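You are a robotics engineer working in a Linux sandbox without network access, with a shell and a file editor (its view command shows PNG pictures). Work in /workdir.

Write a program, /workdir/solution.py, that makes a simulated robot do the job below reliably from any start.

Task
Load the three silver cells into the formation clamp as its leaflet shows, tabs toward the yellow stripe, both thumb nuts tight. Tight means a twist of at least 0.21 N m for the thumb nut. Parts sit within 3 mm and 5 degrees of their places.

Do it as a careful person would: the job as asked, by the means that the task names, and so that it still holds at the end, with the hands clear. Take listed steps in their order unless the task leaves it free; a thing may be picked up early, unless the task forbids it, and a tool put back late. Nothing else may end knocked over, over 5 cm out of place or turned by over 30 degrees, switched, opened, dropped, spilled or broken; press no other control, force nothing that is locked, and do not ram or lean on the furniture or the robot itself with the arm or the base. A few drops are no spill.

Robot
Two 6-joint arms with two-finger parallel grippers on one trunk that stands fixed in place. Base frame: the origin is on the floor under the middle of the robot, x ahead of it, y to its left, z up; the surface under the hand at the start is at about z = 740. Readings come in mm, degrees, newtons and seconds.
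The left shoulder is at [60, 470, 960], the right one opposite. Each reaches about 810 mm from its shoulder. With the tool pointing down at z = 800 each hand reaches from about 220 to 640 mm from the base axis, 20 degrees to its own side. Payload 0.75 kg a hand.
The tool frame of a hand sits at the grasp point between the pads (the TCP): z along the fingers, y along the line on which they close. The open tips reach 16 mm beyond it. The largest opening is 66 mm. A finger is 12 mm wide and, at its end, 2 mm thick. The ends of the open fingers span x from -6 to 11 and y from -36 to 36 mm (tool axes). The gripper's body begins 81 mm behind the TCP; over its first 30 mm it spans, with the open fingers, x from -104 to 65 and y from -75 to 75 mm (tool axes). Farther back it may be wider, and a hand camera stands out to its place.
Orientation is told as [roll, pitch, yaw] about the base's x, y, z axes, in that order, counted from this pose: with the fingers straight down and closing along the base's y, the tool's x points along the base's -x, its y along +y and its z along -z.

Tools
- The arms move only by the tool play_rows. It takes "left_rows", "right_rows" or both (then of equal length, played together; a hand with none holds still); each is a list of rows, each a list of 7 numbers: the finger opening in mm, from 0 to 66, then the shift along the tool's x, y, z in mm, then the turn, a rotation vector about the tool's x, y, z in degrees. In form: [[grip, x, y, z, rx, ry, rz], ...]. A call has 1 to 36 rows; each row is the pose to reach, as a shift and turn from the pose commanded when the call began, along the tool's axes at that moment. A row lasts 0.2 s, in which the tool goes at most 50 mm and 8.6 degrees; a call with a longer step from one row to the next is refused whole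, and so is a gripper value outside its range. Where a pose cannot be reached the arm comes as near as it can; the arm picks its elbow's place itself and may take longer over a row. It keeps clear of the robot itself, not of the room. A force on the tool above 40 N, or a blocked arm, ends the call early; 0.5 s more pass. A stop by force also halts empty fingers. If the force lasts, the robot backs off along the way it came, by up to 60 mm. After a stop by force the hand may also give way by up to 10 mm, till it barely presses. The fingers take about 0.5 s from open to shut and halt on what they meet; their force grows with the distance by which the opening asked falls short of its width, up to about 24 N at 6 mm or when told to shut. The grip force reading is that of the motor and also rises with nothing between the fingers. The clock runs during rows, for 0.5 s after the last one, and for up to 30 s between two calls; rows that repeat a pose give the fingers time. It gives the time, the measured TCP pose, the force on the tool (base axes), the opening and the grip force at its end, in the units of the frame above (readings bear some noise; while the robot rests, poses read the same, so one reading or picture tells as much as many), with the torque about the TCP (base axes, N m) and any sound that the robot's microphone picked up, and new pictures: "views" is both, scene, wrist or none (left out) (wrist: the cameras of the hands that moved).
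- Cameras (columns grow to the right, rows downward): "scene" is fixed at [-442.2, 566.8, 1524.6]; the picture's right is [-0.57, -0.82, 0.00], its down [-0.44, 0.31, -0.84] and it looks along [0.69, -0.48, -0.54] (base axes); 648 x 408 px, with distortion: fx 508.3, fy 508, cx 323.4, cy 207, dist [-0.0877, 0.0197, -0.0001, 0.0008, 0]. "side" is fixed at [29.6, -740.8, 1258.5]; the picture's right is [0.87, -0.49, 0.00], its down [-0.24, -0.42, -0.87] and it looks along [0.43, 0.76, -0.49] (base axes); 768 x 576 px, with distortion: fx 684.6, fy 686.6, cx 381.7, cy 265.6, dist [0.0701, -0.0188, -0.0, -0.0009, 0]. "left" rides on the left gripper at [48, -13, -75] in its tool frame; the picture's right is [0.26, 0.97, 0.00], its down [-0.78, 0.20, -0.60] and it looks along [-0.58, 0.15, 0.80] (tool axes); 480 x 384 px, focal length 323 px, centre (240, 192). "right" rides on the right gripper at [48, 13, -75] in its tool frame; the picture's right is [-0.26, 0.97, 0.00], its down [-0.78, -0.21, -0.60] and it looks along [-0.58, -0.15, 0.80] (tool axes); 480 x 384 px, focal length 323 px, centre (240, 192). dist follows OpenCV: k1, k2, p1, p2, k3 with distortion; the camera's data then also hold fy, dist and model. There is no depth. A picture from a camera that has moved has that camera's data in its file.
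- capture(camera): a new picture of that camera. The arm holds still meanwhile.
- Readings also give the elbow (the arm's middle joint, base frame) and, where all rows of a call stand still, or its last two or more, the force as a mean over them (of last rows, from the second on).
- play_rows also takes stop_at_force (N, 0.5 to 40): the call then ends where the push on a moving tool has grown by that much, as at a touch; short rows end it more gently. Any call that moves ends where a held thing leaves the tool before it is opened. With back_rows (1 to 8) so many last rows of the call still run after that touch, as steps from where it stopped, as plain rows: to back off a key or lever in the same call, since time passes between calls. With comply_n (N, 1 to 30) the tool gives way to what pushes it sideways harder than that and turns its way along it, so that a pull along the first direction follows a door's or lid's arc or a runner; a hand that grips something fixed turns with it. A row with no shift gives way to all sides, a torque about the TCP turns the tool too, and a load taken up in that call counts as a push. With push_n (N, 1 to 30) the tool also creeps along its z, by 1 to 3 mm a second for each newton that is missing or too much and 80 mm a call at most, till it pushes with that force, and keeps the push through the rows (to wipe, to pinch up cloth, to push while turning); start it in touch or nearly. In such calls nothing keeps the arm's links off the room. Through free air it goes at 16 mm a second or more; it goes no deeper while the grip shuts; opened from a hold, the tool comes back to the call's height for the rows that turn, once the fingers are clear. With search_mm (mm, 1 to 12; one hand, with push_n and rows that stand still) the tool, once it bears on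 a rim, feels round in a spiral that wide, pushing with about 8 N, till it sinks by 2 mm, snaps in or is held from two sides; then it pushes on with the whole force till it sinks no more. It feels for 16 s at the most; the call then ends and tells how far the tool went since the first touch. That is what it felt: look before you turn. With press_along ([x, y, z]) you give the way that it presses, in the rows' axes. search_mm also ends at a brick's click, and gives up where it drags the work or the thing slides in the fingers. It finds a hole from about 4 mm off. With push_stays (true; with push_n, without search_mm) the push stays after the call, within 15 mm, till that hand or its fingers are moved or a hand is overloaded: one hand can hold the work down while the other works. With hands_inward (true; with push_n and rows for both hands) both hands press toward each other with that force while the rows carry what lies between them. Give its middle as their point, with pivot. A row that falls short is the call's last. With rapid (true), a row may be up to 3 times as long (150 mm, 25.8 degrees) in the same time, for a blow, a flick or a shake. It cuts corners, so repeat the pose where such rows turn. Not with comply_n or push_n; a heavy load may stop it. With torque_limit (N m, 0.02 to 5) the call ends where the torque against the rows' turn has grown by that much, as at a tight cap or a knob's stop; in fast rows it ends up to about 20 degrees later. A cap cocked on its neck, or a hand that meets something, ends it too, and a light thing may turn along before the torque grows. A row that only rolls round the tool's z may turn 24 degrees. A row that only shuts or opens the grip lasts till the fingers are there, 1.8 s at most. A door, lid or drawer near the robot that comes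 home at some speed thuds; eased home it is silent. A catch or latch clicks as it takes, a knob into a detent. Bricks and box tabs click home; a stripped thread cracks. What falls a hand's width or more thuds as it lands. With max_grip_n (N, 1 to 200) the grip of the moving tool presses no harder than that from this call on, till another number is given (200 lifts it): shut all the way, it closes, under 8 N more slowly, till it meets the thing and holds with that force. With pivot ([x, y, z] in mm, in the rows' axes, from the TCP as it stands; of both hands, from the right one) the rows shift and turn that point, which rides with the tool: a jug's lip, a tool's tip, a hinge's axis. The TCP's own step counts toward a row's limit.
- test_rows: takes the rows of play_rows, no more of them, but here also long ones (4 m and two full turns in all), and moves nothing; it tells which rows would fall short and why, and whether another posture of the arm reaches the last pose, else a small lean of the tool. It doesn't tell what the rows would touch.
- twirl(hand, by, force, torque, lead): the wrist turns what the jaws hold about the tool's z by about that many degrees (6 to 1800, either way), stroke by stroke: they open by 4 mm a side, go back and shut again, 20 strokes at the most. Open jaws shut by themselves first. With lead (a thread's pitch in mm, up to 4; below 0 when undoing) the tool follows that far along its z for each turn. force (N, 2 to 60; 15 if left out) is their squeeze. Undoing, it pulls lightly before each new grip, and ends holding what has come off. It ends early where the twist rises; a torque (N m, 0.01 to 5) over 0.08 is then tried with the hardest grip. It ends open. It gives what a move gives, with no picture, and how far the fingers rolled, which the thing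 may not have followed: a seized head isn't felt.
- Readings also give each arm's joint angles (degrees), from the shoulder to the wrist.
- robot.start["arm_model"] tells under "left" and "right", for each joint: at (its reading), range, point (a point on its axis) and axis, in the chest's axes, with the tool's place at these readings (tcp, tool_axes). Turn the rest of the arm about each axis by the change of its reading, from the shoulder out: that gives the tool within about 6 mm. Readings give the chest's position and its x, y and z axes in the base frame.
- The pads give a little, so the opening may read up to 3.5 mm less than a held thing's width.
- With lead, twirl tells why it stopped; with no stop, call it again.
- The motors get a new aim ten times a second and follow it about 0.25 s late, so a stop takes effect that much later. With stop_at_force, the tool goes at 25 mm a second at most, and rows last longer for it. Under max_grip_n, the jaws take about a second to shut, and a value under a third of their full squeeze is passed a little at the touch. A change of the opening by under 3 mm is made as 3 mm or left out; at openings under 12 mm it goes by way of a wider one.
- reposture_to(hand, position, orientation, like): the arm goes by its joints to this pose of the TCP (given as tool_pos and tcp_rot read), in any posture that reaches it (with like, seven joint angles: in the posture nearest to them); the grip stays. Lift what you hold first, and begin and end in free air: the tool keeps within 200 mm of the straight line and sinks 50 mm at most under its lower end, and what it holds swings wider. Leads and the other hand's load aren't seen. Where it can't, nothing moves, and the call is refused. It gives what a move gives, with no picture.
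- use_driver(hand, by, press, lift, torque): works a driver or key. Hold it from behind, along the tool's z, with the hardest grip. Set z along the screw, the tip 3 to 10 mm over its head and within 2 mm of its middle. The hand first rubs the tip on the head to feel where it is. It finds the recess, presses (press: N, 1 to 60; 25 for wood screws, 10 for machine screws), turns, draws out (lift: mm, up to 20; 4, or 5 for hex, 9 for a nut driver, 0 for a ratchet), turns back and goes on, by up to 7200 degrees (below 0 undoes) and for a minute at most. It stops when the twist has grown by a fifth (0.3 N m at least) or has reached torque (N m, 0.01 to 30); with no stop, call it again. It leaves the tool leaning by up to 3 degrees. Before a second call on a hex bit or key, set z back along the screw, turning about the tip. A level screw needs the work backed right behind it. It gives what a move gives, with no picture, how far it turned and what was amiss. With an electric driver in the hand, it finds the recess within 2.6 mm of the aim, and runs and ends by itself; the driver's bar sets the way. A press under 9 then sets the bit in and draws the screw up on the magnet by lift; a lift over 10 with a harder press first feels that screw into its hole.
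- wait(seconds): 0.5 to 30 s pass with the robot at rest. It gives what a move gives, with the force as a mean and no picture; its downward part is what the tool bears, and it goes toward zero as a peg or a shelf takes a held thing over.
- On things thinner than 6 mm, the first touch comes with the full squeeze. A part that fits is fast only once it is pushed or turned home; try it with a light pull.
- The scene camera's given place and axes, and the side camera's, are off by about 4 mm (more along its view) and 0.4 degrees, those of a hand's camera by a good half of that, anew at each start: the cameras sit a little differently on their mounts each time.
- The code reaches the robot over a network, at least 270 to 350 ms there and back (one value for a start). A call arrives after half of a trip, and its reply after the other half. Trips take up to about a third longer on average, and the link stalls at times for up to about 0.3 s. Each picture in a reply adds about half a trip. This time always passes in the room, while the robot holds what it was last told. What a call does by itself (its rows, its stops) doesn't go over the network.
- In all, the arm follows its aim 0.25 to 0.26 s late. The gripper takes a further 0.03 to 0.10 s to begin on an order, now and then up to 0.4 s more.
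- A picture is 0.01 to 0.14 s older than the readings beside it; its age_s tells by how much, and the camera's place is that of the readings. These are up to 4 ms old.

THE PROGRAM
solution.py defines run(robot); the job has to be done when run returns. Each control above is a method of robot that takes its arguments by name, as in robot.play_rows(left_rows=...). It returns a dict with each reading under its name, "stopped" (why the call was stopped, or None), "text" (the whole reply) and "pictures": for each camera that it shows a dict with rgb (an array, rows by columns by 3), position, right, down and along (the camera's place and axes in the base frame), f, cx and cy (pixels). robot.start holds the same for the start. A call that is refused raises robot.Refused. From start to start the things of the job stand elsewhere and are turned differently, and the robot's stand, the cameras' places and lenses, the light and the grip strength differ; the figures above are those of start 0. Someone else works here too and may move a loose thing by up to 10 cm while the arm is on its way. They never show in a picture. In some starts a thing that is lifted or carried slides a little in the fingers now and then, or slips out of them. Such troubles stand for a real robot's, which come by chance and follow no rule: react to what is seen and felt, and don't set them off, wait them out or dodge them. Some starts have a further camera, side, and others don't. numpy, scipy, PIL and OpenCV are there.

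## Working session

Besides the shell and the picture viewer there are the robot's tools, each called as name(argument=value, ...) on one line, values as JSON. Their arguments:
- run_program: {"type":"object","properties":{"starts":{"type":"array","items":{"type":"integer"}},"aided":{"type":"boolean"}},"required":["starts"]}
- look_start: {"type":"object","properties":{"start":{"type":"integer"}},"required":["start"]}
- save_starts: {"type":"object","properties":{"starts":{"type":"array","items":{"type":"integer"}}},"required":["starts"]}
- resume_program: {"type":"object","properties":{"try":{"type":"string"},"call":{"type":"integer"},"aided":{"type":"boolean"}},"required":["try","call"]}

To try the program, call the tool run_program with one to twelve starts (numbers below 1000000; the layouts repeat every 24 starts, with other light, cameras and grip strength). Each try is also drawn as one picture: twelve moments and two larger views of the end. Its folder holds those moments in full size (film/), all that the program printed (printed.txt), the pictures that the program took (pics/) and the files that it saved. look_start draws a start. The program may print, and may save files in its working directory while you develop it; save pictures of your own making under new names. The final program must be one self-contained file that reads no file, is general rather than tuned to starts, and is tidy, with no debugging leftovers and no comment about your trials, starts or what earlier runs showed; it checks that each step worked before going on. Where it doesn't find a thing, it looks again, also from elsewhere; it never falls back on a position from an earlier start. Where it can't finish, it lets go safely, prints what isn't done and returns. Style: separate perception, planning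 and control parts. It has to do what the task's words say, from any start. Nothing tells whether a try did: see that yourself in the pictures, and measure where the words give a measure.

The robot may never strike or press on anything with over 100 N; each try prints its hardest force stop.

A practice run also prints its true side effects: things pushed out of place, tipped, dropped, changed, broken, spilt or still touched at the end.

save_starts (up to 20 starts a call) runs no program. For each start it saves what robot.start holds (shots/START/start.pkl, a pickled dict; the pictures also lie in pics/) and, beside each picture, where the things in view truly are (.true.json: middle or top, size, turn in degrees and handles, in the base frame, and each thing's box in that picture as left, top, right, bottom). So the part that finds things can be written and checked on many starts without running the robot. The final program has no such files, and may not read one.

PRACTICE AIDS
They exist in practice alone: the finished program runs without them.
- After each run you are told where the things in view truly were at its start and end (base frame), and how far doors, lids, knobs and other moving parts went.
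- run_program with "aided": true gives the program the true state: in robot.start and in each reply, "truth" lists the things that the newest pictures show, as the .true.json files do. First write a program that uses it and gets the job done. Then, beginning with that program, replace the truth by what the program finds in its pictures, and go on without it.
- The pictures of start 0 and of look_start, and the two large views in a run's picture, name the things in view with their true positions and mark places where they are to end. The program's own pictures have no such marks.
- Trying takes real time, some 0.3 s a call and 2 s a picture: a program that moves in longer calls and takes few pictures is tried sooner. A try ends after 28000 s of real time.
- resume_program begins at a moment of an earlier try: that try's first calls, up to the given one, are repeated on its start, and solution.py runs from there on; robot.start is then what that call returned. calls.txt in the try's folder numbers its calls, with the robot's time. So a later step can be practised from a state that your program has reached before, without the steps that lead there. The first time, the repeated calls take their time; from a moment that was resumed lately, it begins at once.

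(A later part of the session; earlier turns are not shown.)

```bash
cd /workdir; cat src/c_xsearch.py src/e_scene.py src/i_worker.py
```

```text
# ======================================================================
# Perception: finding things whose place is not known
# ======================================================================

FLAT = information((12, 12, 0.15), (0.1, 0.1, 20))
ROUGH = information((12, 12, 4), (0.01, 0.01, 20))
ASKEW = information((12, 12, 1.5), (6, 6, 20))
SEARCH_GRID = Relief.grid(0)[50:290, 110:590]
CLAMP_GRID = Relief.grid(0)[110:250, 260:440]


def plan_evidence(views, paint, grid, known):
    """Seen from above, for or against a paint at each grid point: from -1 to 1, 0 if unseen."""
    total, weights = 0, 1e-12
    for view in views:
        pixels = view.project(grid)
        weight = view.shows(pixels) * (sample(view.silhouette(known, grid[0, 0, 2], paint), pixels) < 0.5)
        weight = weight / np.sum((grid - view.camera[:3, 3]) ** 2, -1)
        total = total + weight * (2 * np.clip(sample(view.paint(paint), pixels), 0, 1) - 1)
        weights = weights + weight
    return (total / weights).astype(np.float32)


def stencil(solid, frame, grain):
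    """A filter that answers 1 to a solid's outline filled with its paint and ringed by others."""
    reach = int((np.linalg.norm(solid.outline, axis=1).max() + 10) / grain)
    offsets = (np.indices((2 * reach + 1,) * 2).transpose(1, 2, 0) - reach) * grain
    depth = solid.depth_at(offsets @ frame[:2, :2])
    inside, ring = depth > 0, (depth < -2) & (depth > -10)
    return ((inside / inside.sum() - ring / ring.sum()) / 2).astype(np.float32)


def best_outline(views, solids, grid, known, yaws=range(0, 360, 5), attitude=np.eye(4)):
    """The score and flat pose of the best match of some solids' outlines on a grid."""
    grain = grid[1, 0, 0] - grid[0, 0, 0]
    evidence = [plan_evidence(views, solid.paint, grid + solid.high * UP, known) for solid in solids]
    best = (-np.inf, None)
    for yaw in yaws:
        frame = flat_pose(0, 0, 0, yaw) @ attitude
        score = np.mean([cv2.filter2D(plan, -1, stencil(solid, frame, grain), borderType=cv2.BORDER_CONSTANT)
                         for plan, solid in zip(evidence, solids)], 0)
        if score.max() > best[0]:
            best = score.max(), pose(grid[np.unravel_index(score.argmax(), score.shape)]) @ frame
    return best


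def fitness(views, thing, known, relief):
    """How well a fitted part's edges agree, and its silhouettes and the patches of its paint cover each other.

    A part that would be sunk in what it lies on fits the worse.
    """
    paint, foot = thing.solids[0].paint, apply(thing.pose, SKINS[thing.kind])[:, 2].min()
    common = either = 0
    for view in views:
        shape = view.silhouette([thing])
        clear = widened(shape, 4) & ~view.covered & ~view.silhouette(known, foot + 2, paint)
        painted = widened(view.paint(paint) > 0.5, 2)
        painted = ~widened(~painted, 2)
        common += (shape & painted & clear).sum()
        either += ((shape | painted) & clear).sum()
    sunk = relief.laid(thing.kind, thing.pose, -6)[2, 3] - thing.pose[2, 3]
    return (common / (either + 30) + thing.agreement) / 2 - np.clip(0.06 * (sunk - 1.5), 0, 0.2)


def best_fit(views, guesses, known, relief):
    """Of (kind, level pose) guesses, the part that fits the views best, with its score.

    A part is taken to lie level and the right way up unless something else fits clearly better.
    """
    fitted = []
    for kind, frame in guesses:
        on_top, beside = (relief.laid(kind, frame, radius) for radius in (0, -6))
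        thing = Thing(kind, beside if KINDS[kind].round and gap(on_top, beside)[0] > 10 else on_top, ROUGH)
        fit_poses(views, [thing], known + [thing], reaches=(12, 6))
        level = thing.pose
        odd = 0.04 * (tilt_of(level) > 45 and kind != "spring")
        on_top, beside = (relief.laid(kind, level, radius) for radius in (0, -6))
        options, tipped = [(on_top, FLAT, odd)], relief.settled(kind, level)
        if KINDS[kind].round and gap(on_top, beside)[0] > 2:
            options.append((beside, FLAT, odd + 0.02))
        if gap(tipped, level)[1] > 3:
            options.append((tipped, ASKEW, odd + 0.03))
        for start, firmness, handicap in options:
            thing = Thing(kind, start, firmness)
            thing.firmness = np.linalg.inv(fit_poses(views, [thing], known + [thing], reaches=(6, 4, 2.5))[1])
            score = fitness(views, thing, known, relief) - handicap
            fitted.append((score if thing.agreement > 0.4 else 0, thing))
    return max(fitted, key=lambda pair: pair[0])


def find_flat_part(views, kind, known, relief):
    """A carrier, cell, plate or bar that is not among the known things, or None."""
    attitudes = [np.eye(4)] if kind == "bar" else [np.eye(4), TURNED_OVER]
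    for grid in (SEARCH_GRID, CLAMP_GRID + 30 * UP, CLAMP_GRID + 60 * UP):
        matches = [best_outline(views, SHAPES[kind][:1], grid, known, attitude=attitude) for attitude in attitudes]
        guesses = [(kind, frame) for score, frame in matches if score > 0.3]
        score, thing = best_fit(views, guesses, known, relief) if guesses else (0, None)
        if score > 0.5:
            return thing
    return None


def yellow_spots(views, known):
    """Where yellow patches of the size of a spring or nut lie, the most often seen first."""
    spots, relief = [], Relief(known)
    for view in views:
        mask = (view.paint("yellow") > 0.5) & ~view.covered & ~widened(view.silhouette(known, np.inf, "yellow"), 2)
        _, _, stats, middles = cv2.connectedComponentsWithStats(widened(mask, 1).astype(np.uint8))
        points = view.on_plane(middles, 5)
        for level in np.arange(15, min(POST_TOP, view.camera[2, 3] - 40), 5):
            higher = view.on_plane(middles, level)
            points = np.where(relief.under(higher, -6)[:, None] > level - 10, higher, points)
        areas = stats[:, 4] * np.sum((points - view.camera[:3, 3]) ** 2, 1) / view.focal ** 2
        spots += list(points[(areas > 180) & (areas < 1400) & (BOARD.depth_at(points) > -110)
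                             & (points[:, 0] < 205)])
    spots, middles = np.reshape(spots, (-1, 3)), []
    while len(spots):
        near = np.linalg.norm(spots[:, None] - spots, axis=2) < 18
        group = near[near.sum(1).argmax()]
        middles.append(spots[group].mean(0))
        spots = spots[~group]
    return middles


def find_round_part(views, spot, kinds, known, relief):
    """The spring or nut, standing or not, that lies at a spot, with its score."""
    attitudes = {"spring": [(0, 0)] + [(yaw, 90) for yaw in range(0, 180, 45)],
                 "nut": [(0, 0), (0, 180)] + [(yaw, 90) for yaw in range(0, 360, 60)]}
    guesses = [(kind, flat_pose(*spot, yaw) @ pose(axes=turn(X_AXIS, tilt)) @ pose(-KINDS[kind].middle))
               for kind in kinds for yaw, tilt in attitudes[kind]]
    views = [view for view in views if view.shows(view.project(spot))]
    return best_fit(views, guesses, known, relief) if views else (0, None)


def table_depths(view):
    """For each pixel, how far inside the kit board's outline its ray meets the table's level."""
    pixels = np.indices(view.covered.shape)[::-1].transpose(1, 2, 0)
    return BOARD.depth_at(view.on_plane(pixels, TABLE_LEVEL))


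def table_tint(views):
    """The table's colour, from the strip of it that runs round the kit board."""
    strips = [~view.covered & (np.abs(table_depths(view) + 18) < 12) for view in views]
    return np.median(np.vstack([np.c_[view.red[strip], view.blue[strip]] for view, strip in zip(views, strips)]), 0)


def sight_lines(view, known, table):
    """For each pixel, 1 if it shows the bare table, the kit board or one of the known things; else 0."""
    tint = np.dstack([view.red, view.blue])
    clear = (table_depths(view) > -12) & (np.linalg.norm(tint, axis=2) < 0.2)
    clear |= np.linalg.norm(tint - table, axis=2) < 0.2
    for thing in known:
        shape = view.silhouette([thing])
        clear |= widened(shape, 3) & widened(shape & (view.paint(thing.solids[0].paint) > 0.5), 8)
    return ~widened(~clear, 1)


class Clutter:
    """What lies beside the kit and is no part of it: the space that no view has seen through."""
    LEVELS = np.r_[0, 30:100:10]

    def __init__(self):
        self.looks = np.zeros((len(self.LEVELS), *Relief.SIZE), np.int16)
        self.free, self.table = self.looks > 0, None

    def carve(self, view, known):
        clear = sight_lines(view, known, self.table)
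        for looks, free, level in zip(self.looks, self.free, self.LEVELS):
            pixels = view.project(Relief.grid(TABLE_LEVEL + level))
            seen = view.shows(pixels)
            looks += seen
            free |= seen & (sample(clear, pixels) > 0.5)

    def tiers(self):
        """Heights to allow for where the bare table does not show, with the overhangs up to each level."""
        grid = Relief.grid(TABLE_LEVEL)
        bare = (BOARD.depth_at(grid) > -6) | (grid[..., 0] < BOARD.outline[:, 0].min()) | self.free[0]
        foreign = widened(~widened(bare, 6), 6)
        inward = cv2.distanceTransform(foreign.astype(np.uint8), cv2.DIST_L2, 5) * Relief.GRAIN
        beyond = grid[..., 0] - BOARD.outline[:, 0].max()
        tiers = [np.minimum(1.5 * inward, np.where(beyond > 50, 270, 100))]
        around = widened(foreign & (beyond < 0), 25)
        for looks, free, level in zip(self.looks[1:], self.free[1:], self.LEVELS[1:]):
            hull = around & (looks >= 2) & ~free
            tiers.append(np.maximum(tiers[-1], (level + 8) * widened(~widened(~hull, 4), 6)))
        return TABLE_LEVEL + np.array(tiers, np.float32)


class Undercut:
    """Like a relief, but a point may lie under what overhangs it, and no margin is kept round the clutter."""
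    HEADROOM = 8.0

    def __init__(self, things, tiers):
        disc = cv2.getStructuringElement(cv2.MORPH_ELLIPSE, (9, 9))
        self.reliefs = [Relief(things, cv2.erode(ground, disc)) for ground in tiers]

    def under(self, points, radius=0):
        tier = np.searchsorted(TABLE_LEVEL + Clutter.LEVELS[:-1] - self.HEADROOM, points[..., 2])
        return np.choose(tier, [relief.under(points, radius) for relief in self.reliefs])


# ======================================================================
# Perception: what is where
# ======================================================================


class Scene:
    """The kit board, the clamp's base and the parts found so far, in the kit's frame."""
    UNREST = np.linalg.inv(information((0.3, 0.3, 0.05), (0.03, 0.03, 0.2)))
    IN_HAND = information((3, 0.8, 2.5), (1.5, 6, 1.5))
    ON_BOARD = information((6, 6, 0.1), (0.05, 0.05, 2))
    ON_SHOULDER = information((1, 1, 1), (2.5, 2.5, 1))

    def __init__(self):
        self.board = Thing("board", np.eye(4))
        self.base = Thing("base", np.eye(4), self.ON_BOARD)
        self.parts, self.last_seen, self.colours = [], [], {}
        self.clutter, self.tiers = Clutter(), Relief([self.board]).heights[None]

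    @property
    def things(self):
        return [self.board, self.base] + self.parts

    def relief(self, without=None, undercut=False):
        things = [thing for thing in self.things[1:] if thing is not without]
        return Undercut([self.board] + things, self.tiers) if undercut else Relief(things, self.tiers[-1])

    def overhangs(self, points):
        """Whether clutter rises close beside or over any of the points."""
        return (Relief([], self.tiers[-1]).under(points, 10) > points[..., 2] + 20).any()

    def screened(self, part, view):
        """Whether clutter may stand between a part and the camera."""
        return self.overhangs(np.linspace(part.pose[:3, 3], view.camera[:3, 3] - 20 * UP, 60))

    def missing(self, kind):
        return KINDS[kind].count - sum(part.kind == kind for part in self.parts)

    def loose(self, kind):
        return [part for part in self.parts if part.kind == kind and not part.placed]

    @property
    def incomplete(self):
        return any(self.missing(kind) for kind in KINDS)

    @property
    def mounted(self):
        return [self.base] + [part for part in self.parts if part.placed]

    @property
    def clamp_lost(self):
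        """Whether the last picture should have shown the clamp, and did not."""
        expected, matched = np.sum([(thing.expected, thing.matched) for thing in self.mounted], 0)
        return expected > 60 and matched < 0.15 * expected

    def forget(self, parts):
        self.parts = [part for part in self.parts if part not in parts]
        self.last_seen += [part.pose[:3, 3] * (1, 1, 0) for part in parts]

    def map_ground(self, views, keep_out):
        """Takes in what the views show of the clutter; keep_out holds further heights to stay above."""
        if self.clutter.table is None:
            self.clutter.table = table_tint(views)
        for view in views:
            self.clutter.carve(view, [thing for thing in self.things[1:] if not self.screened(thing, view)])
        self.tiers = np.maximum(self.clutter.tiers(), np.maximum(Relief([self.board]).heights, keep_out))

    def view(self, arm, picture, camera):
        cover = finger_cover(picture, arm.calibration.mount, arm.opening)
        return View(picture, camera, self.colours[arm.side], cover)

    def find_kit(self, arm, picture, colour):
        """Starts an arm's calibration from a picture of the kit; tells if it showed the kit."""
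        self.colours[arm.side], calibration = colour, arm.calibration
        view = self.view(arm, picture, arm.reading @ calibration.mount)
        grid = np.insert(np.mgrid[100:900:3, -600:600:3].transpose(1, 2, 0), 2, BOARD_HEIGHT, 2)
        score, frame = best_outline([view], [BASE, STRIPE], grid.astype(float), [])
        calibration.restart(self.base.pose @ inverse(frame))
        prediction = calibration.predict_camera(arm.reading)
        view.camera, base = prediction[0], Thing("base", self.base.pose)
        covariances = fit_poses([view], [base], [base], np.linalg.inv(prediction[1]), (18, 12, 6, 3))
        if score < 0.25 or base.agreement < 0.6 or base.matched < 150:
            return False
        calibration.correct(prediction, view.camera, 4 * covariances[0])
        self.observe(arm, picture)
        return True

    def find_clamp(self, views):
        """Finds the clamp's base anew by its stripe, and moves what is on it along."""
        loose = [part for part in self.parts if not part.placed]
        yaws = yaw_of(self.base.pose) + np.arange(-45, 46, 3)
        fits = []
        for guess in (self.base.pose, best_outline(views, [STRIPE], SEARCH_GRID, loose, yaws)[1]):
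            base, *load = (Thing(thing.kind, guess @ inverse(self.base.pose) @ thing.pose) for thing in self.mounted)
            base.firmness = self.ON_BOARD
            covariance = fit_poses(views, [base], [base] + load + loose, reaches=(12, 6, 3))[1]
            fits.append((base.agreement, base.pose @ inverse(self.base.pose), covariance))
        _, shift, covariance = max(fits, key=lambda fit: fit[0])
        for thing in self.mounted:
            thing.pose = shift @ thing.pose
        self.base.firmness = np.linalg.inv(covariance + 9 * self.UNREST)

    def follow_held(self, arm, view):
        """Finds how the part in the hand lies in it, and masks it out of the view.

        The black rests on the kit board would pass for edges of a black part.
        """
        part, tool = arm.held, view.camera @ inverse(arm.calibration.mount)
        part.pose = tool @ arm.hold
        lever = np.eye(6)
        lever[:3, 3:] = np.cross(apply(tool, PINCH) - part.pose[:3, 3], np.eye(3))
        lever = np.kron(np.eye(2), tool[:3, :3].T) @ lever
        part.firmness = lever.T @ self.IN_HAND @ lever
        if part.solids[0].paint == "black":
            view.covered = view.covered | widened(view.silhouette([self.board]), 5)
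        fit_part(view, part, self.things, (14, 7, 4, 2.5))
        arm.hold = inverse(tool) @ part.pose
        view.covered = view.covered | widened(view.silhouette([part]), 3)

    def observe(self, arm, picture):
        """Brings the camera, the arm's calibration and the parts in view into agreement."""
        prediction = arm.calibration.predict_camera(arm.reading)
        camera, spread, _ = prediction
        view = self.view(arm, picture, camera)
        if arm.held is not None:
            self.follow_held(arm, view)
        doubt = np.degrees(np.sqrt(np.trace(spread[3:, 3:])))
        reaches = (26, 18, 12, 6, 3) if doubt > 0.8 else (10, 5, 2.5)
        resting = [thing for thing in self.things[1:] if thing is not arm.held]
        before = [part.pose for part in resting]
        trusted = resting
        for last in (False, True):
            covariances = fit_poses([view], [self.board] + trusted, [self.board] + resting,
                                    np.linalg.inv(spread), reaches)
            agreeing = [part for part in trusted if part.agreement > 0.4 or part.matched < 4]
            if last or len(agreeing) == len(trusted):
                break
            trusted, view.camera = agreeing, camera
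            for part, frame in zip(resting, before):
                part.pose = frame
        for part, covariance in zip(trusted, covariances[2:]):
            if part.matched >= 8:
                part.firmness = np.linalg.inv(covariance + self.UNREST)
        for part in resting:
            if part.placed and (part not in trusted or part.matched < 30):
                part.pose = self.base.pose @ inverse(before[0]) @ part.pose
        arm.calibration.correct(prediction, view.camera, covariances[0])
        arm.read(arm.reply)
        return view

    def reconsider(self, part, view):
        """Takes a round part to stand or lie another way, if that fits a view clearly better."""
        others = [thing for thing in self.things if thing is not part]
        middle, relief = apply(part.pose, KINDS[part.kind].middle), Relief(others)
        score, rival = find_round_part([view], middle, [part.kind], others, relief)
        if score > max(0.5, fitness([view], part, others, relief) + 0.1):
            part.pose, part.expected, part.matched = rival.pose, rival.expected, rival.matched

    def perched(self, spring, view):
        """Whether a spring that should be down on the plate has rather caught on its post's shoulder."""
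        rival = Thing("spring", raised(spring.pose, SHOULDER - spring.pose[2, 3]), self.ON_SHOULDER)
        fit_poses([view], [rival], [rival if thing is spring else thing for thing in self.things], reaches=(10, 5, 2.5))
        if rival.agreement < spring.agreement + 0.1:
            return False
        spring.pose = rival.pose
        return True

    def discover(self, views):
        """Looks in the views for the parts that are not known yet."""
        for kind in KINDS:
            while self.missing(kind) and not KINDS[kind].round:
                part = find_flat_part(views, kind, self.things, Relief(self.things))
                if part is None:
                    break
                self.parts.append(part)
        kinds = [kind for kind in KINDS if KINDS[kind].round and self.missing(kind)]
        spots = yellow_spots(views, self.things)[:8] if kinds else []
        found = [find_round_part(views, spot, kinds, self.things, Relief(self.things)) for spot in spots]
        for _, part in sorted((pair for pair in found if pair[0] > 0.5), key=lambda pair: -pair[0]):
            if self.missing(part.kind) and all(gap(part.pose, other.pose)[0] > 17 for other in self.parts):
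                self.parts.append(part)


# ======================================================================
# Control: looking about
# ======================================================================

# Poses as (x, y, z, yaw, lean): the first two lists in the robot's frame for the left arm and mirrored
# for the right one, the others in the kit's frame.
PARKED = (300, 380, 1020, 0, 0)
OVERVIEWS = [(320, 110, 1075, -25, 14), (290, 70, 1090, -8, 0), (330, 30, 1020, -40, 10), (330, 200, 1050, 20, 10)]
SURVEY = {
    "right": [(-110, -330, 190, 80, 0), (-190, -130, 190, 0, 0), (-20, -130, 200, -90, 0), (-50, -360, 190, 10, 0),
              (-85, -390, 200, 0, 20), (-210, -300, 220, 0, 0)],
    "left": [(-90, 330, 190, -80, 0), (-200, 40, 200, 0, 0), (-20, 120, 200, 90, 0), (-190, 260, 220, 0, 0)],
}


class Lookout:
    """Both arms and what is known of the scene."""

    def __init__(self, robot):
        self.robot, self.scene = robot, Scene()
        self.arms = [Arm(robot, "right"), Arm(robot, "left")]
        self.clamp_doubted = False

    def go_uncalibrated(self, arm, x, y, z, yaw, lean):
        arm.follow([arm.kinematics.joints(hand_pose((x, arm.sign * y, z), arm.sign * yaw, lean))])

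    def park(self, arm):
        x, y, z, yaw, _ = PARKED
        goal = arm.calibration.base() @ hand_pose((x, arm.sign * y, z), yaw)
        if gap(arm.tool, goal)[0] > 40:
            arm.follow(path(arm, goal, self.scene.relief(arm.held)))

    def travel(self, arm, goal):
        """Takes a hand to a pose, with the other one out of its way."""
        for other in self.arms:
            if other is not arm:
                self.park(other)
        arm.follow(path(arm, goal, self.scene.relief(arm.held)))

    def look(self, arm):
        """Takes a picture; parts that are not where they were are looked for in it."""
        view = self.scene.observe(arm, arm.picture())
        self.clamp_doubted |= self.scene.clamp_lost
        gone = [part for part in self.scene.parts if part is not arm.held and not part.placed
                and part.expected > 40 and part.agreement < 0.2 and not self.scene.screened(part, view)]
        if gone:
            self.scene.forget(gone)
            self.scene.discover([view])
        return view

    def inspect(self, point, views=1, distance=170, first=0):
        """Looks at a point from that many sides."""
        for arm, tool in viewpoints(self.arms, point, self.scene.relief(), distance)[first:first + views]:
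            self.travel(arm, tool)
            yield self.look(arm)

    def find_clamp(self):
        """Looks at the clamp from afar, in case that it has shifted."""
        self.scene.find_clamp(list(self.inspect(apply(self.scene.base.pose, (-40, 0, 20)), views=3, distance=280)))
        self.clamp_doubted = False

    def find_kit(self, arm):
        """Finds the kit board, and the camera's place on the hand, with one arm."""
        for overview in OVERVIEWS:
            self.go_uncalibrated(arm, *overview)
            picture = arm.picture()
            colour = board_colour(picture)
            if colour is None:
                continue
            shots = [(picture, arm.opening), (self.robot.start["pictures"][arm.side], arm.opening)]
            arm.calibration.mount = mount_from_fingers(shots, arm.nominal_mount, colour)
            if self.scene.find_kit(arm, picture, colour):
                return
        raise Setback("the clamp and its kit board were not found")

    def sweep_kit(self, arm, shift=(0, 0, 0), twist=0):
        """An arm's views of its half of the kit."""
        views = []
        for x, y, z, yaw, lean in SURVEY[arm.side]:
            self.travel(arm, pose(shift) @ hand_pose((x, y, z), yaw + twist, lean))
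            views.append(self.look(arm))
        return views

    def examine(self, views):
        """Finds missing parts in the views, with a closer look at yellow spots that stay unexplained."""
        self.scene.discover(views)
        self.scene.map_ground(views, trunk_heights(self.arms[0]))
        for spot in yellow_spots(views, self.scene.things)[:3]:
            if self.scene.missing("spring") or self.scene.missing("nut"):
                self.scene.discover(views + list(self.inspect(spot, views=2, distance=150)))

    def survey(self):
        """Calibrates both arms against the kit board and finds the parts."""
        views = []
        for arm in self.arms:
            self.go_uncalibrated(arm, *PARKED)
        for arm in self.arms:
            self.find_kit(arm)
            views += self.sweep_kit(arm)
            self.park(arm)
        self.examine(views)

    def search(self, kind):
        """Looks for missing parts where they were last seen, then for one of a kind all over."""
        places, self.scene.last_seen = self.scene.last_seen, []
        for place in reversed(places):
            if self.scene.incomplete:
                self.examine(list(self.inspect(place, views=3, distance=260)))
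        for shift, twist in (((0, 0, 0), 0), ((-25, 30, 30), 30), ((15, -30, 30), -30)):
            if not self.scene.loose(kind):
                self.examine([view for arm in self.arms for view in self.sweep_kit(arm, shift, twist)])
```

```bash
cd /workdir; cat dev/devlog.py; cat dev/t_inv.py; cat dev/t_redisc.py; cat dev/t_seek.py; cat dev/edit.py
```

```text
import pickle as _pickle, time as _time, traceback as _tb
_OUT=open('log.txt','w',buffering=1)
def dlog(*a):
    print('[%d/%d t%d]'%(len(ROBOT.log)-1,ROBOT.npic,ROBOT.log[-1][2].get('time_s',0)),*a,file=_OUT)
def fp(T):
    return '(%.1f %.1f %.1f y%.1f t%.1f)'%(*T[:3,3],yaw_of(T),tilt_of(T))
def overlay(view,things,k=2):
    im=cv2.resize(np.ascontiguousarray(view.rgb[:,:,::-1].astype(np.uint8)),None,fx=k,fy=k,interpolation=cv2.INTER_CUBIC)
    eye=view.camera[:3,3]
    for t in things:
        for s in t.solids:
            l,_,_=s.visible_edges(apply(inverse(t.pose),eye)); X=apply(t.pose,l)
            if not len(X): continue
            ok=~hidden(X,eye,things,t)&view.shows(view.project(X))&(apply(inverse(view.camera),X)[:,2]>20)
            for p in view.project(X[ok]): cv2.circle(im,(int((p[0]+.5)*k),int((p[1]+.5)*k)),1,(0,0,255),-1)
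        e=t.expected; m=match_edges(view,t,things,2.5); t.expected=e
        if len(m):
            r,b,_=edge_equations(view,t,m); ok=np.abs(r)<1.25*np.hypot(1,MODEL_ERROR*np.linalg.norm(b[:,:3],axis=1))
            for p in view.project(apply(t.pose,m[ok,:3])): cv2.circle(im,(int((p[0]+.5)*k),int((p[1]+.5)*k)),1,(0,255,0),-1)
    return im
class _Logged:
    def __init__(s,r): s._r=r; s.start=r.start; s.Refused=r.Refused; s.log=[('start',{},s._pack(r.start))]; s.npic=0
    def _pack(s,d):
        d=dict(d); d['pictures']={c:{**p,'rgb':None} for c,p in d.get('pictures',{}).items() if c in('left','right')}; return d
    def __getattr__(s,n):
        def call(**kw):
            try: res=getattr(s._r,n)(**kw)
            except s.Refused as e: s.log.append((n,kw,{'refused':str(e)})); raise
            s.log.append((n,kw,s._pack(res))); s.npic+=n=='capture'
            if res.get('stopped'): dlog('STOPPED',n,res['stopped'])
            ex=[l for l in res.get('text','').split('\n') if not l.startswith(('stops so far','time_s','left_','right_','chest','left joints','right joints')) and n!='capture']
            if ex: dlog('TEXT',n,' | '.join(ex)[:600])
            return res
        return call
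if 'Worker' in globals():
    _observe=Scene.observe
    def _obs(self,arm,picture,*a,**k):
        pred=arm.calibration.true_tool(arm.reading); v=_observe(self,arm,picture,*a,**k); d=difference(arm.tool,pred)
        dlog('look',arm.side[0],'(%.0f %.0f %.0f)'%tuple(apply(arm.tool,PINCH)),'corr %.1f %.1f %.1f'%tuple(d[:3]),' '.join('%s %d/%d'%(t.kind[:3],t.matched,t.expected) for t in self.things if t.expected>15),'|',' '.join(t.kind[:3]+fp(t.pose) for t in self.things[1:] if (t is arm.held or t.placed or t is self.base) and t.matched>25))
        if SAVE: cv2.imwrite('ov_%03d.jpg'%ROBOT.npic,overlay(self.view(arm,picture,v.camera),self.things),[cv2.IMWRITE_JPEG_QUALITY,85])
        return v
    Scene.observe=_obs
    _discover=Scene.discover
    def _disc(self,*a,**k):
        old=list(self.parts); t=_time.process_time(); r=_discover(self,*a,**k)
        dlog('discover %.1fs'%(_time.process_time()-t),' '.join('%s%s %d/%d'%(p.kind,fp(p.pose),p.matched,p.expected) for p in self.parts if p not in old)); return r
    Scene.discover=_disc
    def _wrap(cls,name,fmt):
        f=getattr(cls,name)
        def g(self,*a,**k):
            n=len(ROBOT.log); r=f(self,*a,**k); dlog(name,fmt(self,r,*a,**k),'(%d calls)'%(len(ROBOT.log)-n)); return r
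        setattr(cls,name,g)
    def _err(arm,frame,target):
        d=-difference(target,arm.tool@frame); return '%s %s'%(d[:3].round(1).tolist(),np.degrees(d[3:]).round(1).tolist())
    _wrap(Arm,'align',lambda s,r,fr,t,*a,**k:'%s %s'%(r,_err(s,fr,t)))
    _wrap(Arm,'sink',lambda s,r,fr,t,*a,**k:'%s z=%.1f F=%s'%(_err(s,fr,t),(s.tool@fr)[2,3],s.reply[s.side+'_wrist_force']))
    _wrap(Arm,'feel',lambda s,r,fr,t,*a,**k:'%s z=%.1f F=%s'%(_err(s,fr,t),(s.tool@fr)[2,3],s.reply[s.side+'_wrist_force']))
    _wrap(Arm,'glide',lambda s,r,g,*a,**k:_err(s,TIPS,g@TIPS))
    _wrap(Worker,'recover',lambda s,r,*a:'!!! recovered')
    _wrap(Arm,'screw',lambda s,r,c,*a,**k:'%s%s -> %.0f %s tips %s tw=%.2f open %.1f'%(a,list(k.values()),*r,((s.tool@TIPS)[:3,3]-c).round(1).tolist(),s.twist,s.opening))
    _wrap(Worker,'swing_back',lambda s,r,arm,nut,d:'%.0f h=%.1f tips %s'%(d,counted_height(nut),((arm.tool@TIPS)[:3,3]-nut.pose[:3,3]).round(1).tolist()))
    _wrap(Arm,'idle_twist',lambda s,r:'%.3f'%r)
    _wrap(Worker,'tighten',lambda s,r,arm,nut,*a:'net %.2f'%nut.twist)
    _wr=Arm.wring
    def _wring(self,c,e):
        n=len(ROBOT.log); t0=(self.tool@TIPS)[:3,3]; r=_wr(self,c,e)
        dlog('wring',[round(-float(np.dot(x[2][self.side+'_wrist_torque'],self.reading[:3,2])),2) for x in ROBOT.log[n:]],'open',[x[2][self.side+'_gripper_width'] for x in ROBOT.log[n:]],'tips',(t0-c).round(1).tolist(),((self.tool@TIPS)[:3,3]-c).round(1).tolist()); return r
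    Arm.wring=_wring
    _wrap(Worker,'find_clamp',lambda s,r:'!!! '+fp(s.scene.base.pose))
    _work=Worker.work
    def _wk(self):
        try: _work(self)
        except Exception: dlog(_tb.format_exc()); raise
    Worker.work=_wk
    _sf=stroke_for
    def stroke_for(*a):
        r=_sf(*a); dlog('stroke_for',r and (r[0].side,fp(r[1]),r[2])); return r
    _wd=Worker.wind
    def _wind(self,*a): ckpt(self,'wind'); r=_wd(self,*a); dlog('=== wind',a[0].twist); return r
    Worker.wind=_wind
    _wrap(Arm,'set_grip',lambda s,r,*a,**k:'%s -> %.1f f=%.1f'%(a,s.opening,s.reply[s.side+'_grip_force']))
    _wrap(Worker,'plan',lambda s,m,*a,**k:'=== %s %s grip%s lean %.0f skew %.0f cost %.1f final %s %s -> %s'%(m.part.kind,m.grasp.arm.side,m.grasp.grip.point,angle_between(m.grasp.tool[:3,2],-UP),gap(m.approach,m.grasp.tool)[1],m.cost,m.final,fp(m.source),fp(m.destination)))
    _fh=Scene.follow_held
    def _held(self,arm,view):
        h=arm.hold; _fh(self,arm,view); d=difference(arm.hold,h); dlog('  held %d/%d change'%(arm.held.matched,arm.held.expected),d[:3].round(1).tolist(),np.degrees(d[3:]).round(1).tolist(),'open %.1f'%arm.opening)
    Scene.follow_held=_held
    _trim=Arm.trim
    def _tr(self,frame,step,*a,**k):
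        b=self.tool@frame; r=_trim(self,frame,step,*a,**k); d=difference(self.tool@frame,b)
        print('[%d] trim'%(len(ROBOT.log)-1),step[:3].round(1).tolist(),np.degrees(step[3:]).round(1).tolist(),'got',d[:3].round(1).tolist(),np.degrees(d[3:]).round(1).tolist(),'at',fp(self.tool@frame),'lead',(self.command-self.joints).round(2).tolist(),self.reply[self.side+'_wrist_force'],file=_FINE); return r
    Arm.trim=_tr
    _FINE=open('fine.txt','w',buffering=1)
    def ckpt(w,tag=''):
        import io
        class P(_pickle.Pickler):
            def persistent_id(s,o):
                if o is ROBOT: return 'robot'
                if isinstance(o,type) and globals().get(o.__name__) is o and o.__module__==Worker.__module__: return o.__name__
        g=w.scene.tiers; w.scene.tiers=g.astype(np.float16); b=io.BytesIO(); P(b).dump(w); w.scene.tiers=g
        import zlib; n=len(ROBOT.log)-1+OFFSET; open('ck_%04d.bin'%n,'wb').write(zlib.compress(b.getvalue())); dlog('CKPT',n,tag)
    def upgrade(w):
        sc=w.scene
        if hasattr(sc,'tiers'): sc.tiers=sc.tiers.astype(np.float32); return
        sc.clutter.table=None; sc.tiers=np.maximum(sc.clutter.tiers(),np.maximum(Relief([sc.board]).heights,trunk_heights(w.arms[0])))
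    def restore(path):
        import io,zlib
        global OFFSET
        class U(_pickle.Unpickler):
            def persistent_load(s,p): return ROBOT if p=='robot' else globals()[p]
        w=U(io.BytesIO(zlib.decompress(open(path,'rb').read()))).load(); upgrade(w); OFFSET=int(path[-8:-4]); globals()['W']=w; return w
    _ds=Worker.do_step
    def _step(self,*a): ckpt(self,a); return _ds(self,*a)
    Worker.do_step=_step
OFFSET=0
def _init(self,*a): Exception.__init__(self,*a); dlog('!!! SETBACK',*a)
Setback.__init__=_init
SAVE=True
_run=run
def run(robot):
    r=_Logged(robot); globals()['ROBOT']=r
    try: _run(r)
    except Exception: dlog(_tb.format_exc()); raise
    finally:
        if type(robot).__name__!='Replay': _pickle.dump(r.log,open('calls.pkl','wb'))
        print('cpu %.0f'%_time.process_time())
import sys; sys.path.insert(0,'/workdir/dev')
from shadow import *
import os
f='/workdir/cache/inv85.pkl'
if not os.path.exists(f):
    R=Run('038_start85'); w=R.restore(358); V={}
    nut=[p for p in w.scene.parts if p.kind=='nut' and p.pose[0,3]<100][0]; w.scene.parts.remove(nut)
    R.feed(w,358,411,lambda i,a,v:V.__setitem__(i,v))
    for v in V.values(): v.paints={}
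    pickle.dump((w,V),open(f,'wb'))
w,V=pickle.load(open(f,'rb')); sc=w.scene
def crop(v,p,r=40):
    c=v.project(np.array(p)).astype(int); im=cv2.copyMakeBorder(v.rgb[:,:,::-1].astype(np.uint8),100,100,100,100,0); c+=100
    return cv2.resize(im[c[1]-r:c[1]+r,c[0]-r:c[0]+r],(240,240),interpolation=cv2.INTER_CUBIC)
if __name__=='__main__':
    cv2.imwrite('/workdir/pics/m.png',np.hstack([crop(V[i],(-164,85,7),r) for i,r in ((397,35),(399,35),(401,35),(404,55),(409,55),(411,70)) if V[i].shows(V[i].project(np.array((-164,85,7.))))]))
    for name,vs,spot in (('far',(397,399,401),(-164,85,7)),('404',(404,),(-164,85,7)),('407',(407,),(-164,85,7)),('409',(409,),(-164,85,7)),('411',(411,),(-164,85,7)),('up360',(360,),(67,-321,7)),('up362',(362,),(67,-321,7)),('up380',(380,),(-165,54,7)),('up383',(383,),(-165,54,7)),('up385',(385,),(-165,54,7))):
        views=[V[i] for i in vs if V[i].shows(V[i].project(np.array(spot,float)))]; out=[]
        for tilt in (0,180):
            g=flat_pose(*spot)@pose(axes=turn(X_AXIS,tilt))@pose(-KINDS['nut'].middle)
            s,p=best_fit(views,[('nut',g)],sc.things,Relief(sc.things)); out.append('%.2f %s %d/%d'%(s,fp(p.pose),p.matched,p.expected))
        print(name,' | '.join(out))
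"""Discovery from the survey views with the current build, against what the run itself had found."""
import sys,time; sys.path.insert(0,'/workdir/dev')
from survey_views import *
for run in sys.argv[1:]:
    f='/workdir/cache/sv_%s.pkl'%run[-2:]
    if not os.path.exists(f):
        w,V=survey(run)
        for v in V: v.paints={}
        pickle.dump((w,V),open(f,'wb'))
    w,V=pickle.load(open(f,'rb')); sc=w.scene; old=sc.parts; sc.parts=[]; t=time.process_time()
    sc.discover(V); out=[]
    for p in old:
        c=lambda q:apply(q.pose,KINDS[q.kind].middle)
        q=min([q for q in sc.parts if q.kind==p.kind],key=lambda q:np.linalg.norm(c(q)-c(p)),default=None)
        if q is None or np.linalg.norm(c(q)-c(p))>1.5 or abs(abs(q.pose[2,2])-abs(p.pose[2,2]))>.1: out.append('%s %s -> %s'%(p.kind,fp(p.pose),q and fp(q.pose)+' %d/%d'%(q.matched,q.expected)))
    print(run,'%.0fs'%(time.process_time()-t),len(old),len(sc.parts),'left spots',[s.round().tolist() for s in yellow_spots(V,sc.things)],*out,flush=True)
import sys,glob,os; sys.path.insert(0,'/workdir/dev')
from shadow import *
for d in sorted(glob.glob('/workdir/runs/03[3-8]_*')):
    if not os.path.exists(d+'/calls.pkl'): continue
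    L=pickle.load(open(d+'/calls.pkl','rb'))
    for i,(nm,kw,res) in enumerate(L):
        if 'push_n' not in kw or 'refused' in res: continue
        side='left' if 'left_rows' in kw else 'right'
        txt=[l for l in res['text'].split('\n') if not l.startswith(('stops so far','time_s','left_','right_','chest','left joints','right joints'))]
        P=lambda r:np.array(r[side+'_tool_pos']); before=[x[2] for x in L[:i] if x[0]=='play_rows' and 'refused' not in x[2]][-1]
        o=''
        for j in range(i+1,min(i+8,len(L))):
            if L[j][0]=='play_rows' and side+'_rows' in L[j][1] and L[j][1][side+'_rows'][-1][0]>0:
                prev=[x[2] for x in L[:j] if x[0]=='play_rows'][-1]; o='open+%d %s'%(j-i,(P(L[j][2])-P(prev)).round(1)); break
        print(d[-11:],i,'%.0fs'%(res['time_s']-before['time_s']),(P(res)-P(before)).round(1),'mean',np.round(res.get(side+'_mean force',0),1),o,(' '.join(txt))[:110].replace('play_rows ',''))
def sub(f,a,b):
    f=f if '/' in f else '/workdir/src/'+f
    s=open(f).read(); assert s.count(a)==1,(f,s.count(a),a); open(f,'w').write(s.replace(a,b))
def between(f,a,b,new):
    """replace from the start of a up to (not including) b (None: end of file)"""
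    f=f if '/' in f else '/workdir/src/'+f
    s=open(f).read(); assert s.count(a)==1,(f,s.count(a),a); i=s.index(a); j=len(s) if b is None else s.index(b,i+1); open(f,'w').write(s[:i]+new+s[j:])
```

```bash
cd /workdir; ls runs | tail -20; ls -t dev | head -12; cat runs/040_*/printed.txt | head -40; cat dev/t_slump.py; cat runs/040_*/solution.py 2>/dev/null | tail -40
```

```text
037_start66
037_start67
037_start68
037_start69
037_start70
037_start71
038_start84
038_start85
038_start86
038_start87
038_start88
038_start89
038_start90
038_start91
038_start92
038_start93
038_start94
038_start95
039_start89
040_start89
t_slump.py
t_inv.py
t_seek.py
t_lead.py
calls.py
smoke.py
t_77.py
t_redisc.py
t_perch.py
t_plate5.py
t_plan2.py
t_slant2.py
start 1535.0 [489.6, -94.7, 865.2] [-0.7, -3.9, 72.8] [-10.8, -4.1, 4.6] [40.6, 47.9, 0.0, 52.2, 1.5, 76.2, -32.5] 28.0 None
still 1536.5 [489.6, -94.8, 865.2] [-0.7, -3.9, 72.8] [-10.0, -3.8, 4.4] [40.6, 47.9, 0.0, 52.2, 1.5, 76.3, -32.5] 28.0 None
still 1537.9 [489.6, -94.8, 865.2] [-0.7, -3.8, 72.8] [-8.0, -3.5, 4.2] [40.6, 47.9, 0.0, 52.1, 1.5, 76.4, -32.5] 28.0 None
open 1539.7 [494.6, -105.6, 858.6] [-0.5, -2.7, 71.8] [0.4, 1.7, 2.9] [39.7, 48.3, 0.0, 52.6, 1.0, 76.5, -32.4] 44.4 None
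rise 1541.8 [489.7, -112.1, 873.4] [0.6, -0.5, 71.7] [0.4, 1.5, -5.3] [39.5, 47.8, 0.0, 50.7, 0.8, 81.5, -32.4] 44.1 None
import sys,glob,os; sys.path.insert(0,'/workdir/dev')
from shadow import *
rows=[]
for d in sorted(glob.glob('/workdir/runs/03[6-8]_*')):
    L=pickle.load(open(d+'/calls.pkl','rb')); last={}
    for i,(nm,kw,res) in enumerate(L):
        if nm!='play_rows' or 'refused' in res: continue
        side='left' if 'left_rows' in kw else 'right'; g=kw[side+'_rows'][-1][0]; P=np.array(res[side+'_tool_pos'])
        if side in last and last[side][0]==0 and g>0:
            m=P-last[side][1]; rows.append((d[-11:],i,g,np.hypot(*m[:2]),m[2]))
        last[side]=(g,P)
for g in sorted({round(r[2]) for r in rows}):
    a=np.array([r[3:] for r in rows if round(r[2])==g]); print(g,len(a),np.percentile(a[:,0],[50,90,99,100]).round(1),np.percentile(a[:,1],[0,1,10,50,100]).round(1))
print([(r[0],r[1],round(r[2]),round(r[3],1),round(r[4],1)) for r in rows if r[3]>4 or r[4]<-5])
import numpy as np
def run(robot):
    def show(tag,r): print(tag,r['time_s'],r['right_tool_pos'],r['right_tcp_rot'],r['right_wrist_force'],r['right_joint angles'],r['right_gripper_width'],r.get('stopped'))
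    show('start',robot.start)
    show('still',robot.play_rows(right_rows=[[0,0,0,0,0,0,0]]*3))
    show('still',robot.play_rows(right_rows=[[0,0,0,0,0,0,0]]*3))
    show('open',robot.play_rows(right_rows=[[44,0,0,0,0,0,0]]*4))
    show('rise',robot.play_rows(right_rows=[[44,0,0,-z,0,0,0] for z in (8,16,24,32,35,35)]))
```

```bash
cd /workdir; python3 dev/t_seek.py 2>&1 | cut -c1-230 | tail -70
```

```text
033_start36 454 18s [ 0.8  1.  -4. ] mean [0.9 0.3 7. ] open+4 [-1.3  0.6 -3.7] the right tool went since the first touch: [0.2, 0.8, -1.4]
033_start36 654 13s [-1.9  0.5 -5.1] mean [-0.2  0.   7. ] open+3 [-0.3 -0.2 -1.7] the right tool went since the first touch: [-2.0, 0.6, -5.2] stopped in row 3 (right hand): it sank and bears 
033_start37 415 18s [ 0.7 -0.9 -4.1] mean [ 0.2 -1.3  6.8] open+4 [-0.4  0.5 -2.9] the left tool went since the first touch: [0.8, -0.9, -2.2] stopped in row 3 (left hand): it sank and bears ag
033_start37 552 15s [-4.1 -3.4 -5. ] mean [0.1 0.6 6.8] open+4 [-0.6  0.1 -2.7] the right tool went since the first touch: [-4.1, -3.2, -5.0] stopped in row 3 (right hand): it sank and bears
033_start38 505 18s [ 0.4 -0.2 -1. ] mean [0.4 0.4 6.9]  the right tool went since the first touch: [0.8, -0.5, -0.8]
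033_start38 518 15s [ 2.9  1.7 -4.4] mean [-1.2 -1.   7.4] open+4 [ 0.3  0.5 -2. ] the right tool went since the first touch: [2.8, 1.6, -4.3] stopped in row 3 (right hand): it sank and bears a
033_start39 372 14s [ -1.2  -0.9 -39.7] mean [0.1 1.  5.9] open+2 [-0.2 -0.4  0.4] the right tool went since the first touch: [-1.3, -0.8, -28.9] stopped in row 3 (right hand): it sank and bear
033_start39 629 15s [-2.8 -0.5 -5. ] mean [0.4 0.8 7.1] open+4 [ 0.4  0.4 -0.1] the right tool went since the first touch: [-2.9, -0.7, -4.9] stopped in row 3 (right hand): it sank and bears
033_start40 438 19s [ 0.2  1.4 -6.1] mean [1.  0.6 7.1] open+4 [ 0.3 -0.2  0.1] the right tool went since the first touch: [-0.2, -0.1, -1.1]
033_start40 712 18s [-2.6  1.3 -4.7] mean [1.5 0.7 6.9] open+4 [0.5 0.4 0.1] the right tool went since the first touch: [-3.0, 1.2, -4.6]
033_start42 405 18s [-0.2  0.8 -2.6] mean [ 0.9 -1.5  7.1] open+4 [ 4.9 12.1 -9.3] the left tool went since the first touch: [-0.3, 0.8, -2.2]
033_start42 663 19s [ 0.7  1.  -3.3] mean [-0.1 -1.   7.2] open+4 [-5.3  6.4 -6.1] the right tool went since the first touch: [0.5, 1.0, -2.0]
033_start44 547 18s [-0.2  0.1 -1.1] mean [1.5 0.  7. ]  the right tool went since the first touch: [-0.2, -0.3, -1.1]
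033_start44 559 18s [-0.5  0.3 -0.7] mean [ 2.4 -0.3  6.9]  the right tool went since the first touch: [-0.6, 0.1, -0.9]
033_start44 571 18s [-2.1 -4.9 -4.4] mean [0.6 1.  6.8]  the right tool went since the first touch: [-2.1, -4.9, -4.3] stopped in row 3 (right hand): it sank and bears
033_start46 387 10s [ -2.8  -4.  -16.2] mean [2.6 2.8 6.3] open+6 [ 0.1 -0.6 -1.2] the right tool went since the first touch: [-2.8, -3.8, -16.5] stopped in row 3 (right hand): it sank and bear
033_start46 625 14s [-4.3 -3.8 -5.9] mean [1.  0.7 7. ] open+4 [-0.3  0.  -3.2] the right tool went since the first touch: [-3.8, -4.7, -5.3] stopped in row 3 (right hand): it sank and bears
033_start47 676 18s [-3.3 -0.1 -4.6] mean [0.3 0.8 6.5] open+4 [0.  0.1 0.1] the right tool went since the first touch: [-3.4, 0.0, -4.6]
034_start49 324 8s [  1.8   1.  -11.5] mean [1.9 1.6 6.4]  the right tool went since the first touch: [1.6, 0.9, -11.2] stopped in row 3 (right hand): it sank and bears 
034_start51 695 13s [-3.6 -3.2 -5. ] mean [-0.7  0.6  7. ] open+3 [0.4 1.2 0. ] the right tool went since the first touch: [-3.4, -3.0, -4.8] stopped in row 3 (right hand): it sank and bears
034_start52 319 15s [ -3.   -3.5 -45.7] mean [2.6 3.  5.6] open+2 [-1.4 -1.4 -4.8] the right tool went since the first touch: [-4.1, -2.3, -45.8]
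034_start54 613 18s [ 2.1 -2.4 -0.7] mean [0.1 0.5 7. ]  the right tool went since the first touch: [2.4, -2.2, -0.6]
034_start54 623 14s [ 1.6  0.9 -4.9] mean [0.3 0.5 7. ] open+4 [ 0.  -0.1  0. ] the right tool went since the first touch: [1.8, 0.7, -4.8] stopped in row 3 (right hand): it sank and bears a
034_start55 348 21s [  1.7   0.9 -44.9] mean [ 1.7 -0.   7.1] open+2 [-0.9  2.9 -2.5] the right tool went since the first touch: [0.0, 0.3, -1.9]
034_start55 403 18s [ 1.2 -0.5 -0.4] mean [-0.2 -0.2  6.8]  the right tool went since the first touch: [0.1, -1.0, -0.4]
034_start56 406 20s [ -2.6   1.3 -45.8] mean [0.8 0.5 6.6] open+2 [-0.3  0.5  0.3] the right tool went since the first touch: [-3.6, -0.1, -45.7] stopped in row 3 (right hand): it sank and bear
034_start59 285 18s [-1.8 -0.9 -0.2] mean [0.  0.1 7. ]  the right tool went since the first touch: [-1.7, -1.0, -0.3]
036_start72 358 18s [ 0.5 -0.4 -0.3] mean [0.2 0.2 7.1]  the right tool went since the first touch: [0.6, -0.1, -0.3]
036_start74 429 18s [ 1.1  1.3 -6.4] mean [-0.7 -0.9  7.2] open+3 [ 0.   0.7 -1.3] the right tool went since the first touch: [0.5, 1.1, -2.1] stopped in row 3 (right hand): it sank and bears a
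036_start74 638 18s [-1.7  2.2 -4.7] mean [0.1 0.  7. ] open+3 [ 1.8  1.  -3.2] the right tool went since the first touch: [-1.7, 2.2, -4.9]
036_start75 835 8s [-0.1  2.1 -5.1] mean [-0.7 -0.3  6.7] open+3 [-1.  -0.1 -1.2] the right tool went since the first touch: [-0.5, 0.6, -4.5] stopped in row 3 (right hand): it sank and bears 
036_start76 557 19s [-0.7 -0.9 -2.3] mean [2.7 2.8 6.7] open+4 [-2.8 -3.3 -8.7] the right tool went since the first touch: [-1.6, -0.3, -0.6]
036_start77 471 13s [-2.5  3.1 -4.8] mean [ 2.5 -1.9  6.7] open+4 [-0.3  0.4  1.1] the left tool went since the first touch: [-2.8, 3.1, -4.9] stopped in row 3 (left hand): it sank and bears ag
036_start78 441 18s [ 1.1  2.4 -5. ] mean [ 0.2 -0.7  7.2] open+4 [-0.5 -0.5 -0.2] the right tool went since the first touch: [0.6, 1.9, -2.5] stopped in row 3 (right hand): it sank and bears a
036_start79 503 18s [-0.7  0.2 -2.8] mean [2.8 3.  6.9] open+4 [-2.6 -2.5 -7. ] the right tool went since the first touch: [-1.0, -0.2, -1.0]
036_start81 498 18s [-0.3  0.6 -0.5] mean [ 0.  -0.2  7. ]  the right tool went since the first touch: [-0.7, 0.1, -0.1]
037_start62 379 9s [ 2.1  2.  -9.1] mean [ 0.5 -0.2  7. ] open+4 [1.8 1.3 0. ] the left tool went since the first touch: [2.3, 1.9, -9.0] stopped in row 3 (left hand): it sank and bears aga
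037_start63 642 14s [-3.8 -2.  -4.7] mean [2.2 1.8 6.8] open+3 [-0.2  0.7 -0.7] the right tool went since the first touch: [-3.8, -2.1, -4.7] stopped in row 3 (right hand): it sank and bears
037_start67 376 11s [ -2.5   3.  -45.2] mean [ 2.  -1.8  5.3] open+2 [-0.4 -0.1  0.3] the left tool went since the first touch: [-2.4, 3.4, -45.3] stopped in row 3 (left hand): it sank and bears a
037_start67 408 18s [ 0.2  0.1 -0.3] mean [0.2 0.6 7.9]  the right tool went since the first touch: [0.2, -0.3, -0.4]
037_start67 490 18s [ 2.2  0.  -0.5] mean [-1.4  0.9  6.8]  the left tool went since the first touch: [2.0, -0.1, -0.6]
037_start67 501 18s [-0.1 -0.2 -2.1] mean [-0.5  0.2  6.9] open+3 [-0.7  0.   0. ] the left tool went since the first touch: [0.2, 0.0, -2.5]
037_start68 575 18s [-0.6  0.  -1.1] mean [3.6 0.  6.8] open+4 [ -6.    4.  -10.4] the right tool went since the first touch: [-0.7, -0.1, -1.0]
037_start69 356 10s [-3.3  1.9 -4.9] mean [ 4.6 -3.7  6.7] open+4 [-0.2 -0.1 -0.1] the left tool went since the first touch: [-3.6, 3.0, -4.8] stopped in row 3 (left hand): it sank and bears ag
037_start69 596 9s [-3.5 -2.2 -5.1] mean [2.6 2.4 6.6] open+3 [-0.3  0.  -2. ] the right tool went since the first touch: [-3.5, -1.9, -5.1] stopped in row 3 (right hand): it sank and bears
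038_start85 458 14s [-5.6  2.  -5.1] mean [-0.1 -0.1  6.6] open+3 [ 0.6 -0.1 -3.5] the left tool went since the first touch: [-5.1, 1.9, -5.0] stopped in row 3 (left hand): it sank and bears ag
038_start87 492 18s [-1.3 -1.1  0. ] mean [0.  0.1 7.1]  the right tool went since the first touch: [-1.4, -1.0, -0.2]
038_start87 504 18s [ 0.1  0.2 -2.8] mean [ 1.3 -1.   7.3] open+3 [-0.8 -1.2  0.3] the right tool went since the first touch: [0.0, 0.0, -2.4]
038_start89 677 19s [-1.5 -1.5 -3.4] mean [-0.6  0.4  7.1] open+4 [ 0.6 -6.1 -8.8] the right tool went since the first touch: [-0.6, -1.3, -1.2]
038_start90 642 16s [-1.4  0.9 -4.9] mean [-0.1 -0.3  7.1] open+4 [-0.4  0.9 -1.2] the right tool went since the first touch: [-1.8, 0.7, -5.0] stopped in row 3 (right hand): it sank and bears 
038_start92 412 16s [ -2.8   0.5 -16.3] mean [-0.2 -0.2  6.7] open+6 [ 0.7 -0.5 -2.4] the right tool went since the first touch: [-2.8, 0.5, -16.1] stopped in row 3 (right hand): it sank and bears
038_start93 331 18s [-0.2  0.9 -0.5] mean [-0.4 -0.3  7.5]  the right tool went since the first touch: [-0.3, 0.8, -0.3]
038_start93 415 11s [-1.5  1.8 -5. ] mean [-2.4  2.3  6.9] open+4 [0. 0. 0.] the left tool went since the first touch: [-2.2, 2.7, -4.9] stopped in row 3 (left hand): it sank and bears ag
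038_start93 621 14s [-4.  -1.3 -4.7] mean [1.6 2.1 6.6] open+4 [0.9 0.1 0. ] the right tool went since the first touch: [-4.1, -1.3, -4.5] stopped in row 3 (right hand): it sank and bears
038_start94 402 8s [ -3.4  -0.9 -45.8] mean [2.5 2.  5.4] open+2 [0.9 1.1 1.1] the right tool went since the first touch: [-2.7, -1.2, -45.8] stopped in row 3 (right hand): it sank and bear
038_start94 662 18s [-0.7  0.3 -0.4] mean [0.8 0.1 7.1]  the right tool went since the first touch: [-0.8, 0.3, -0.4]
```

```bash
cd /workdir; cat runs/039_*/printed.txt | head -40; tail -30 runs/039_*/solution.py; ls runs/039_start89 runs/040_start89
```

```text
start 1535.0 [489.6, -94.7, 865.2] [-0.7, -3.9, 72.8] [-10.8, -4.1, 4.6] [40.6, 47.9, 0.0, 52.2, 1.5, 76.2, -32.5] 28.0 None
touch 1536.5 [489.7, -94.7, 865.1] [-0.7, -3.9, 72.8] [0.6, 0.2, 0.1] [40.6, 47.9, 0.0, 52.2, 1.5, 76.3, -32.5] 28.0 stopped in row 3 (right hand): the force on the tool changed by as much as was asked; the commanded pose now lies on the row's line, as far along as the tool got
still 1537.9 [489.7, -94.7, 865.1] [-0.7, -3.9, 72.8] [0.3, 1.2, -0.1] [40.6, 47.9, 0.0, 52.2, 1.5, 76.3, -32.5] 28.0 None
open 1539.7 [489.6, -94.7, 865.1] [-0.7, -3.9, 72.8] [-0.5, -0.5, -0.4] [40.6, 47.9, 0.0, 52.2, 1.5, 76.3, -32.5] 44.1 None
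rise 1541.8 [485.1, -98.3, 886.9] [0.2, -2.5, 72.9] [0.8, 0.5, -5.5] [40.6, 47.0, 0.0, 49.7, 1.5, 81.4, -32.5] 44.1 None
import numpy as np
def run(robot):
    def show(tag,r): print(tag,r['time_s'],r['right_tool_pos'],r['right_tcp_rot'],r['right_wrist_force'],r['right_joint angles'],r['right_gripper_width'],r.get('stopped'))
    show('start',robot.start)
    show('touch',robot.play_rows(right_rows=[[0,0,0,z,0,0,0] for z in (1,2,3,4)],stop_at_force=0.5))
    show('still',robot.play_rows(right_rows=[[0,0,0,0,0,0,0]]*3))
    show('open',robot.play_rows(right_rows=[[44,0,0,0,0,0,0]]*4))
    show('rise',robot.play_rows(right_rows=[[44,0,0,-z,0,0,0] for z in (8,16,24,32,35,35)],views='wrist'))
runs/039_start89:
calls.txt
film
film.png
pics
printed.txt
solution.py

runs/040_start89:
calls.txt
film
film.png
printed.txt
solution.py
```

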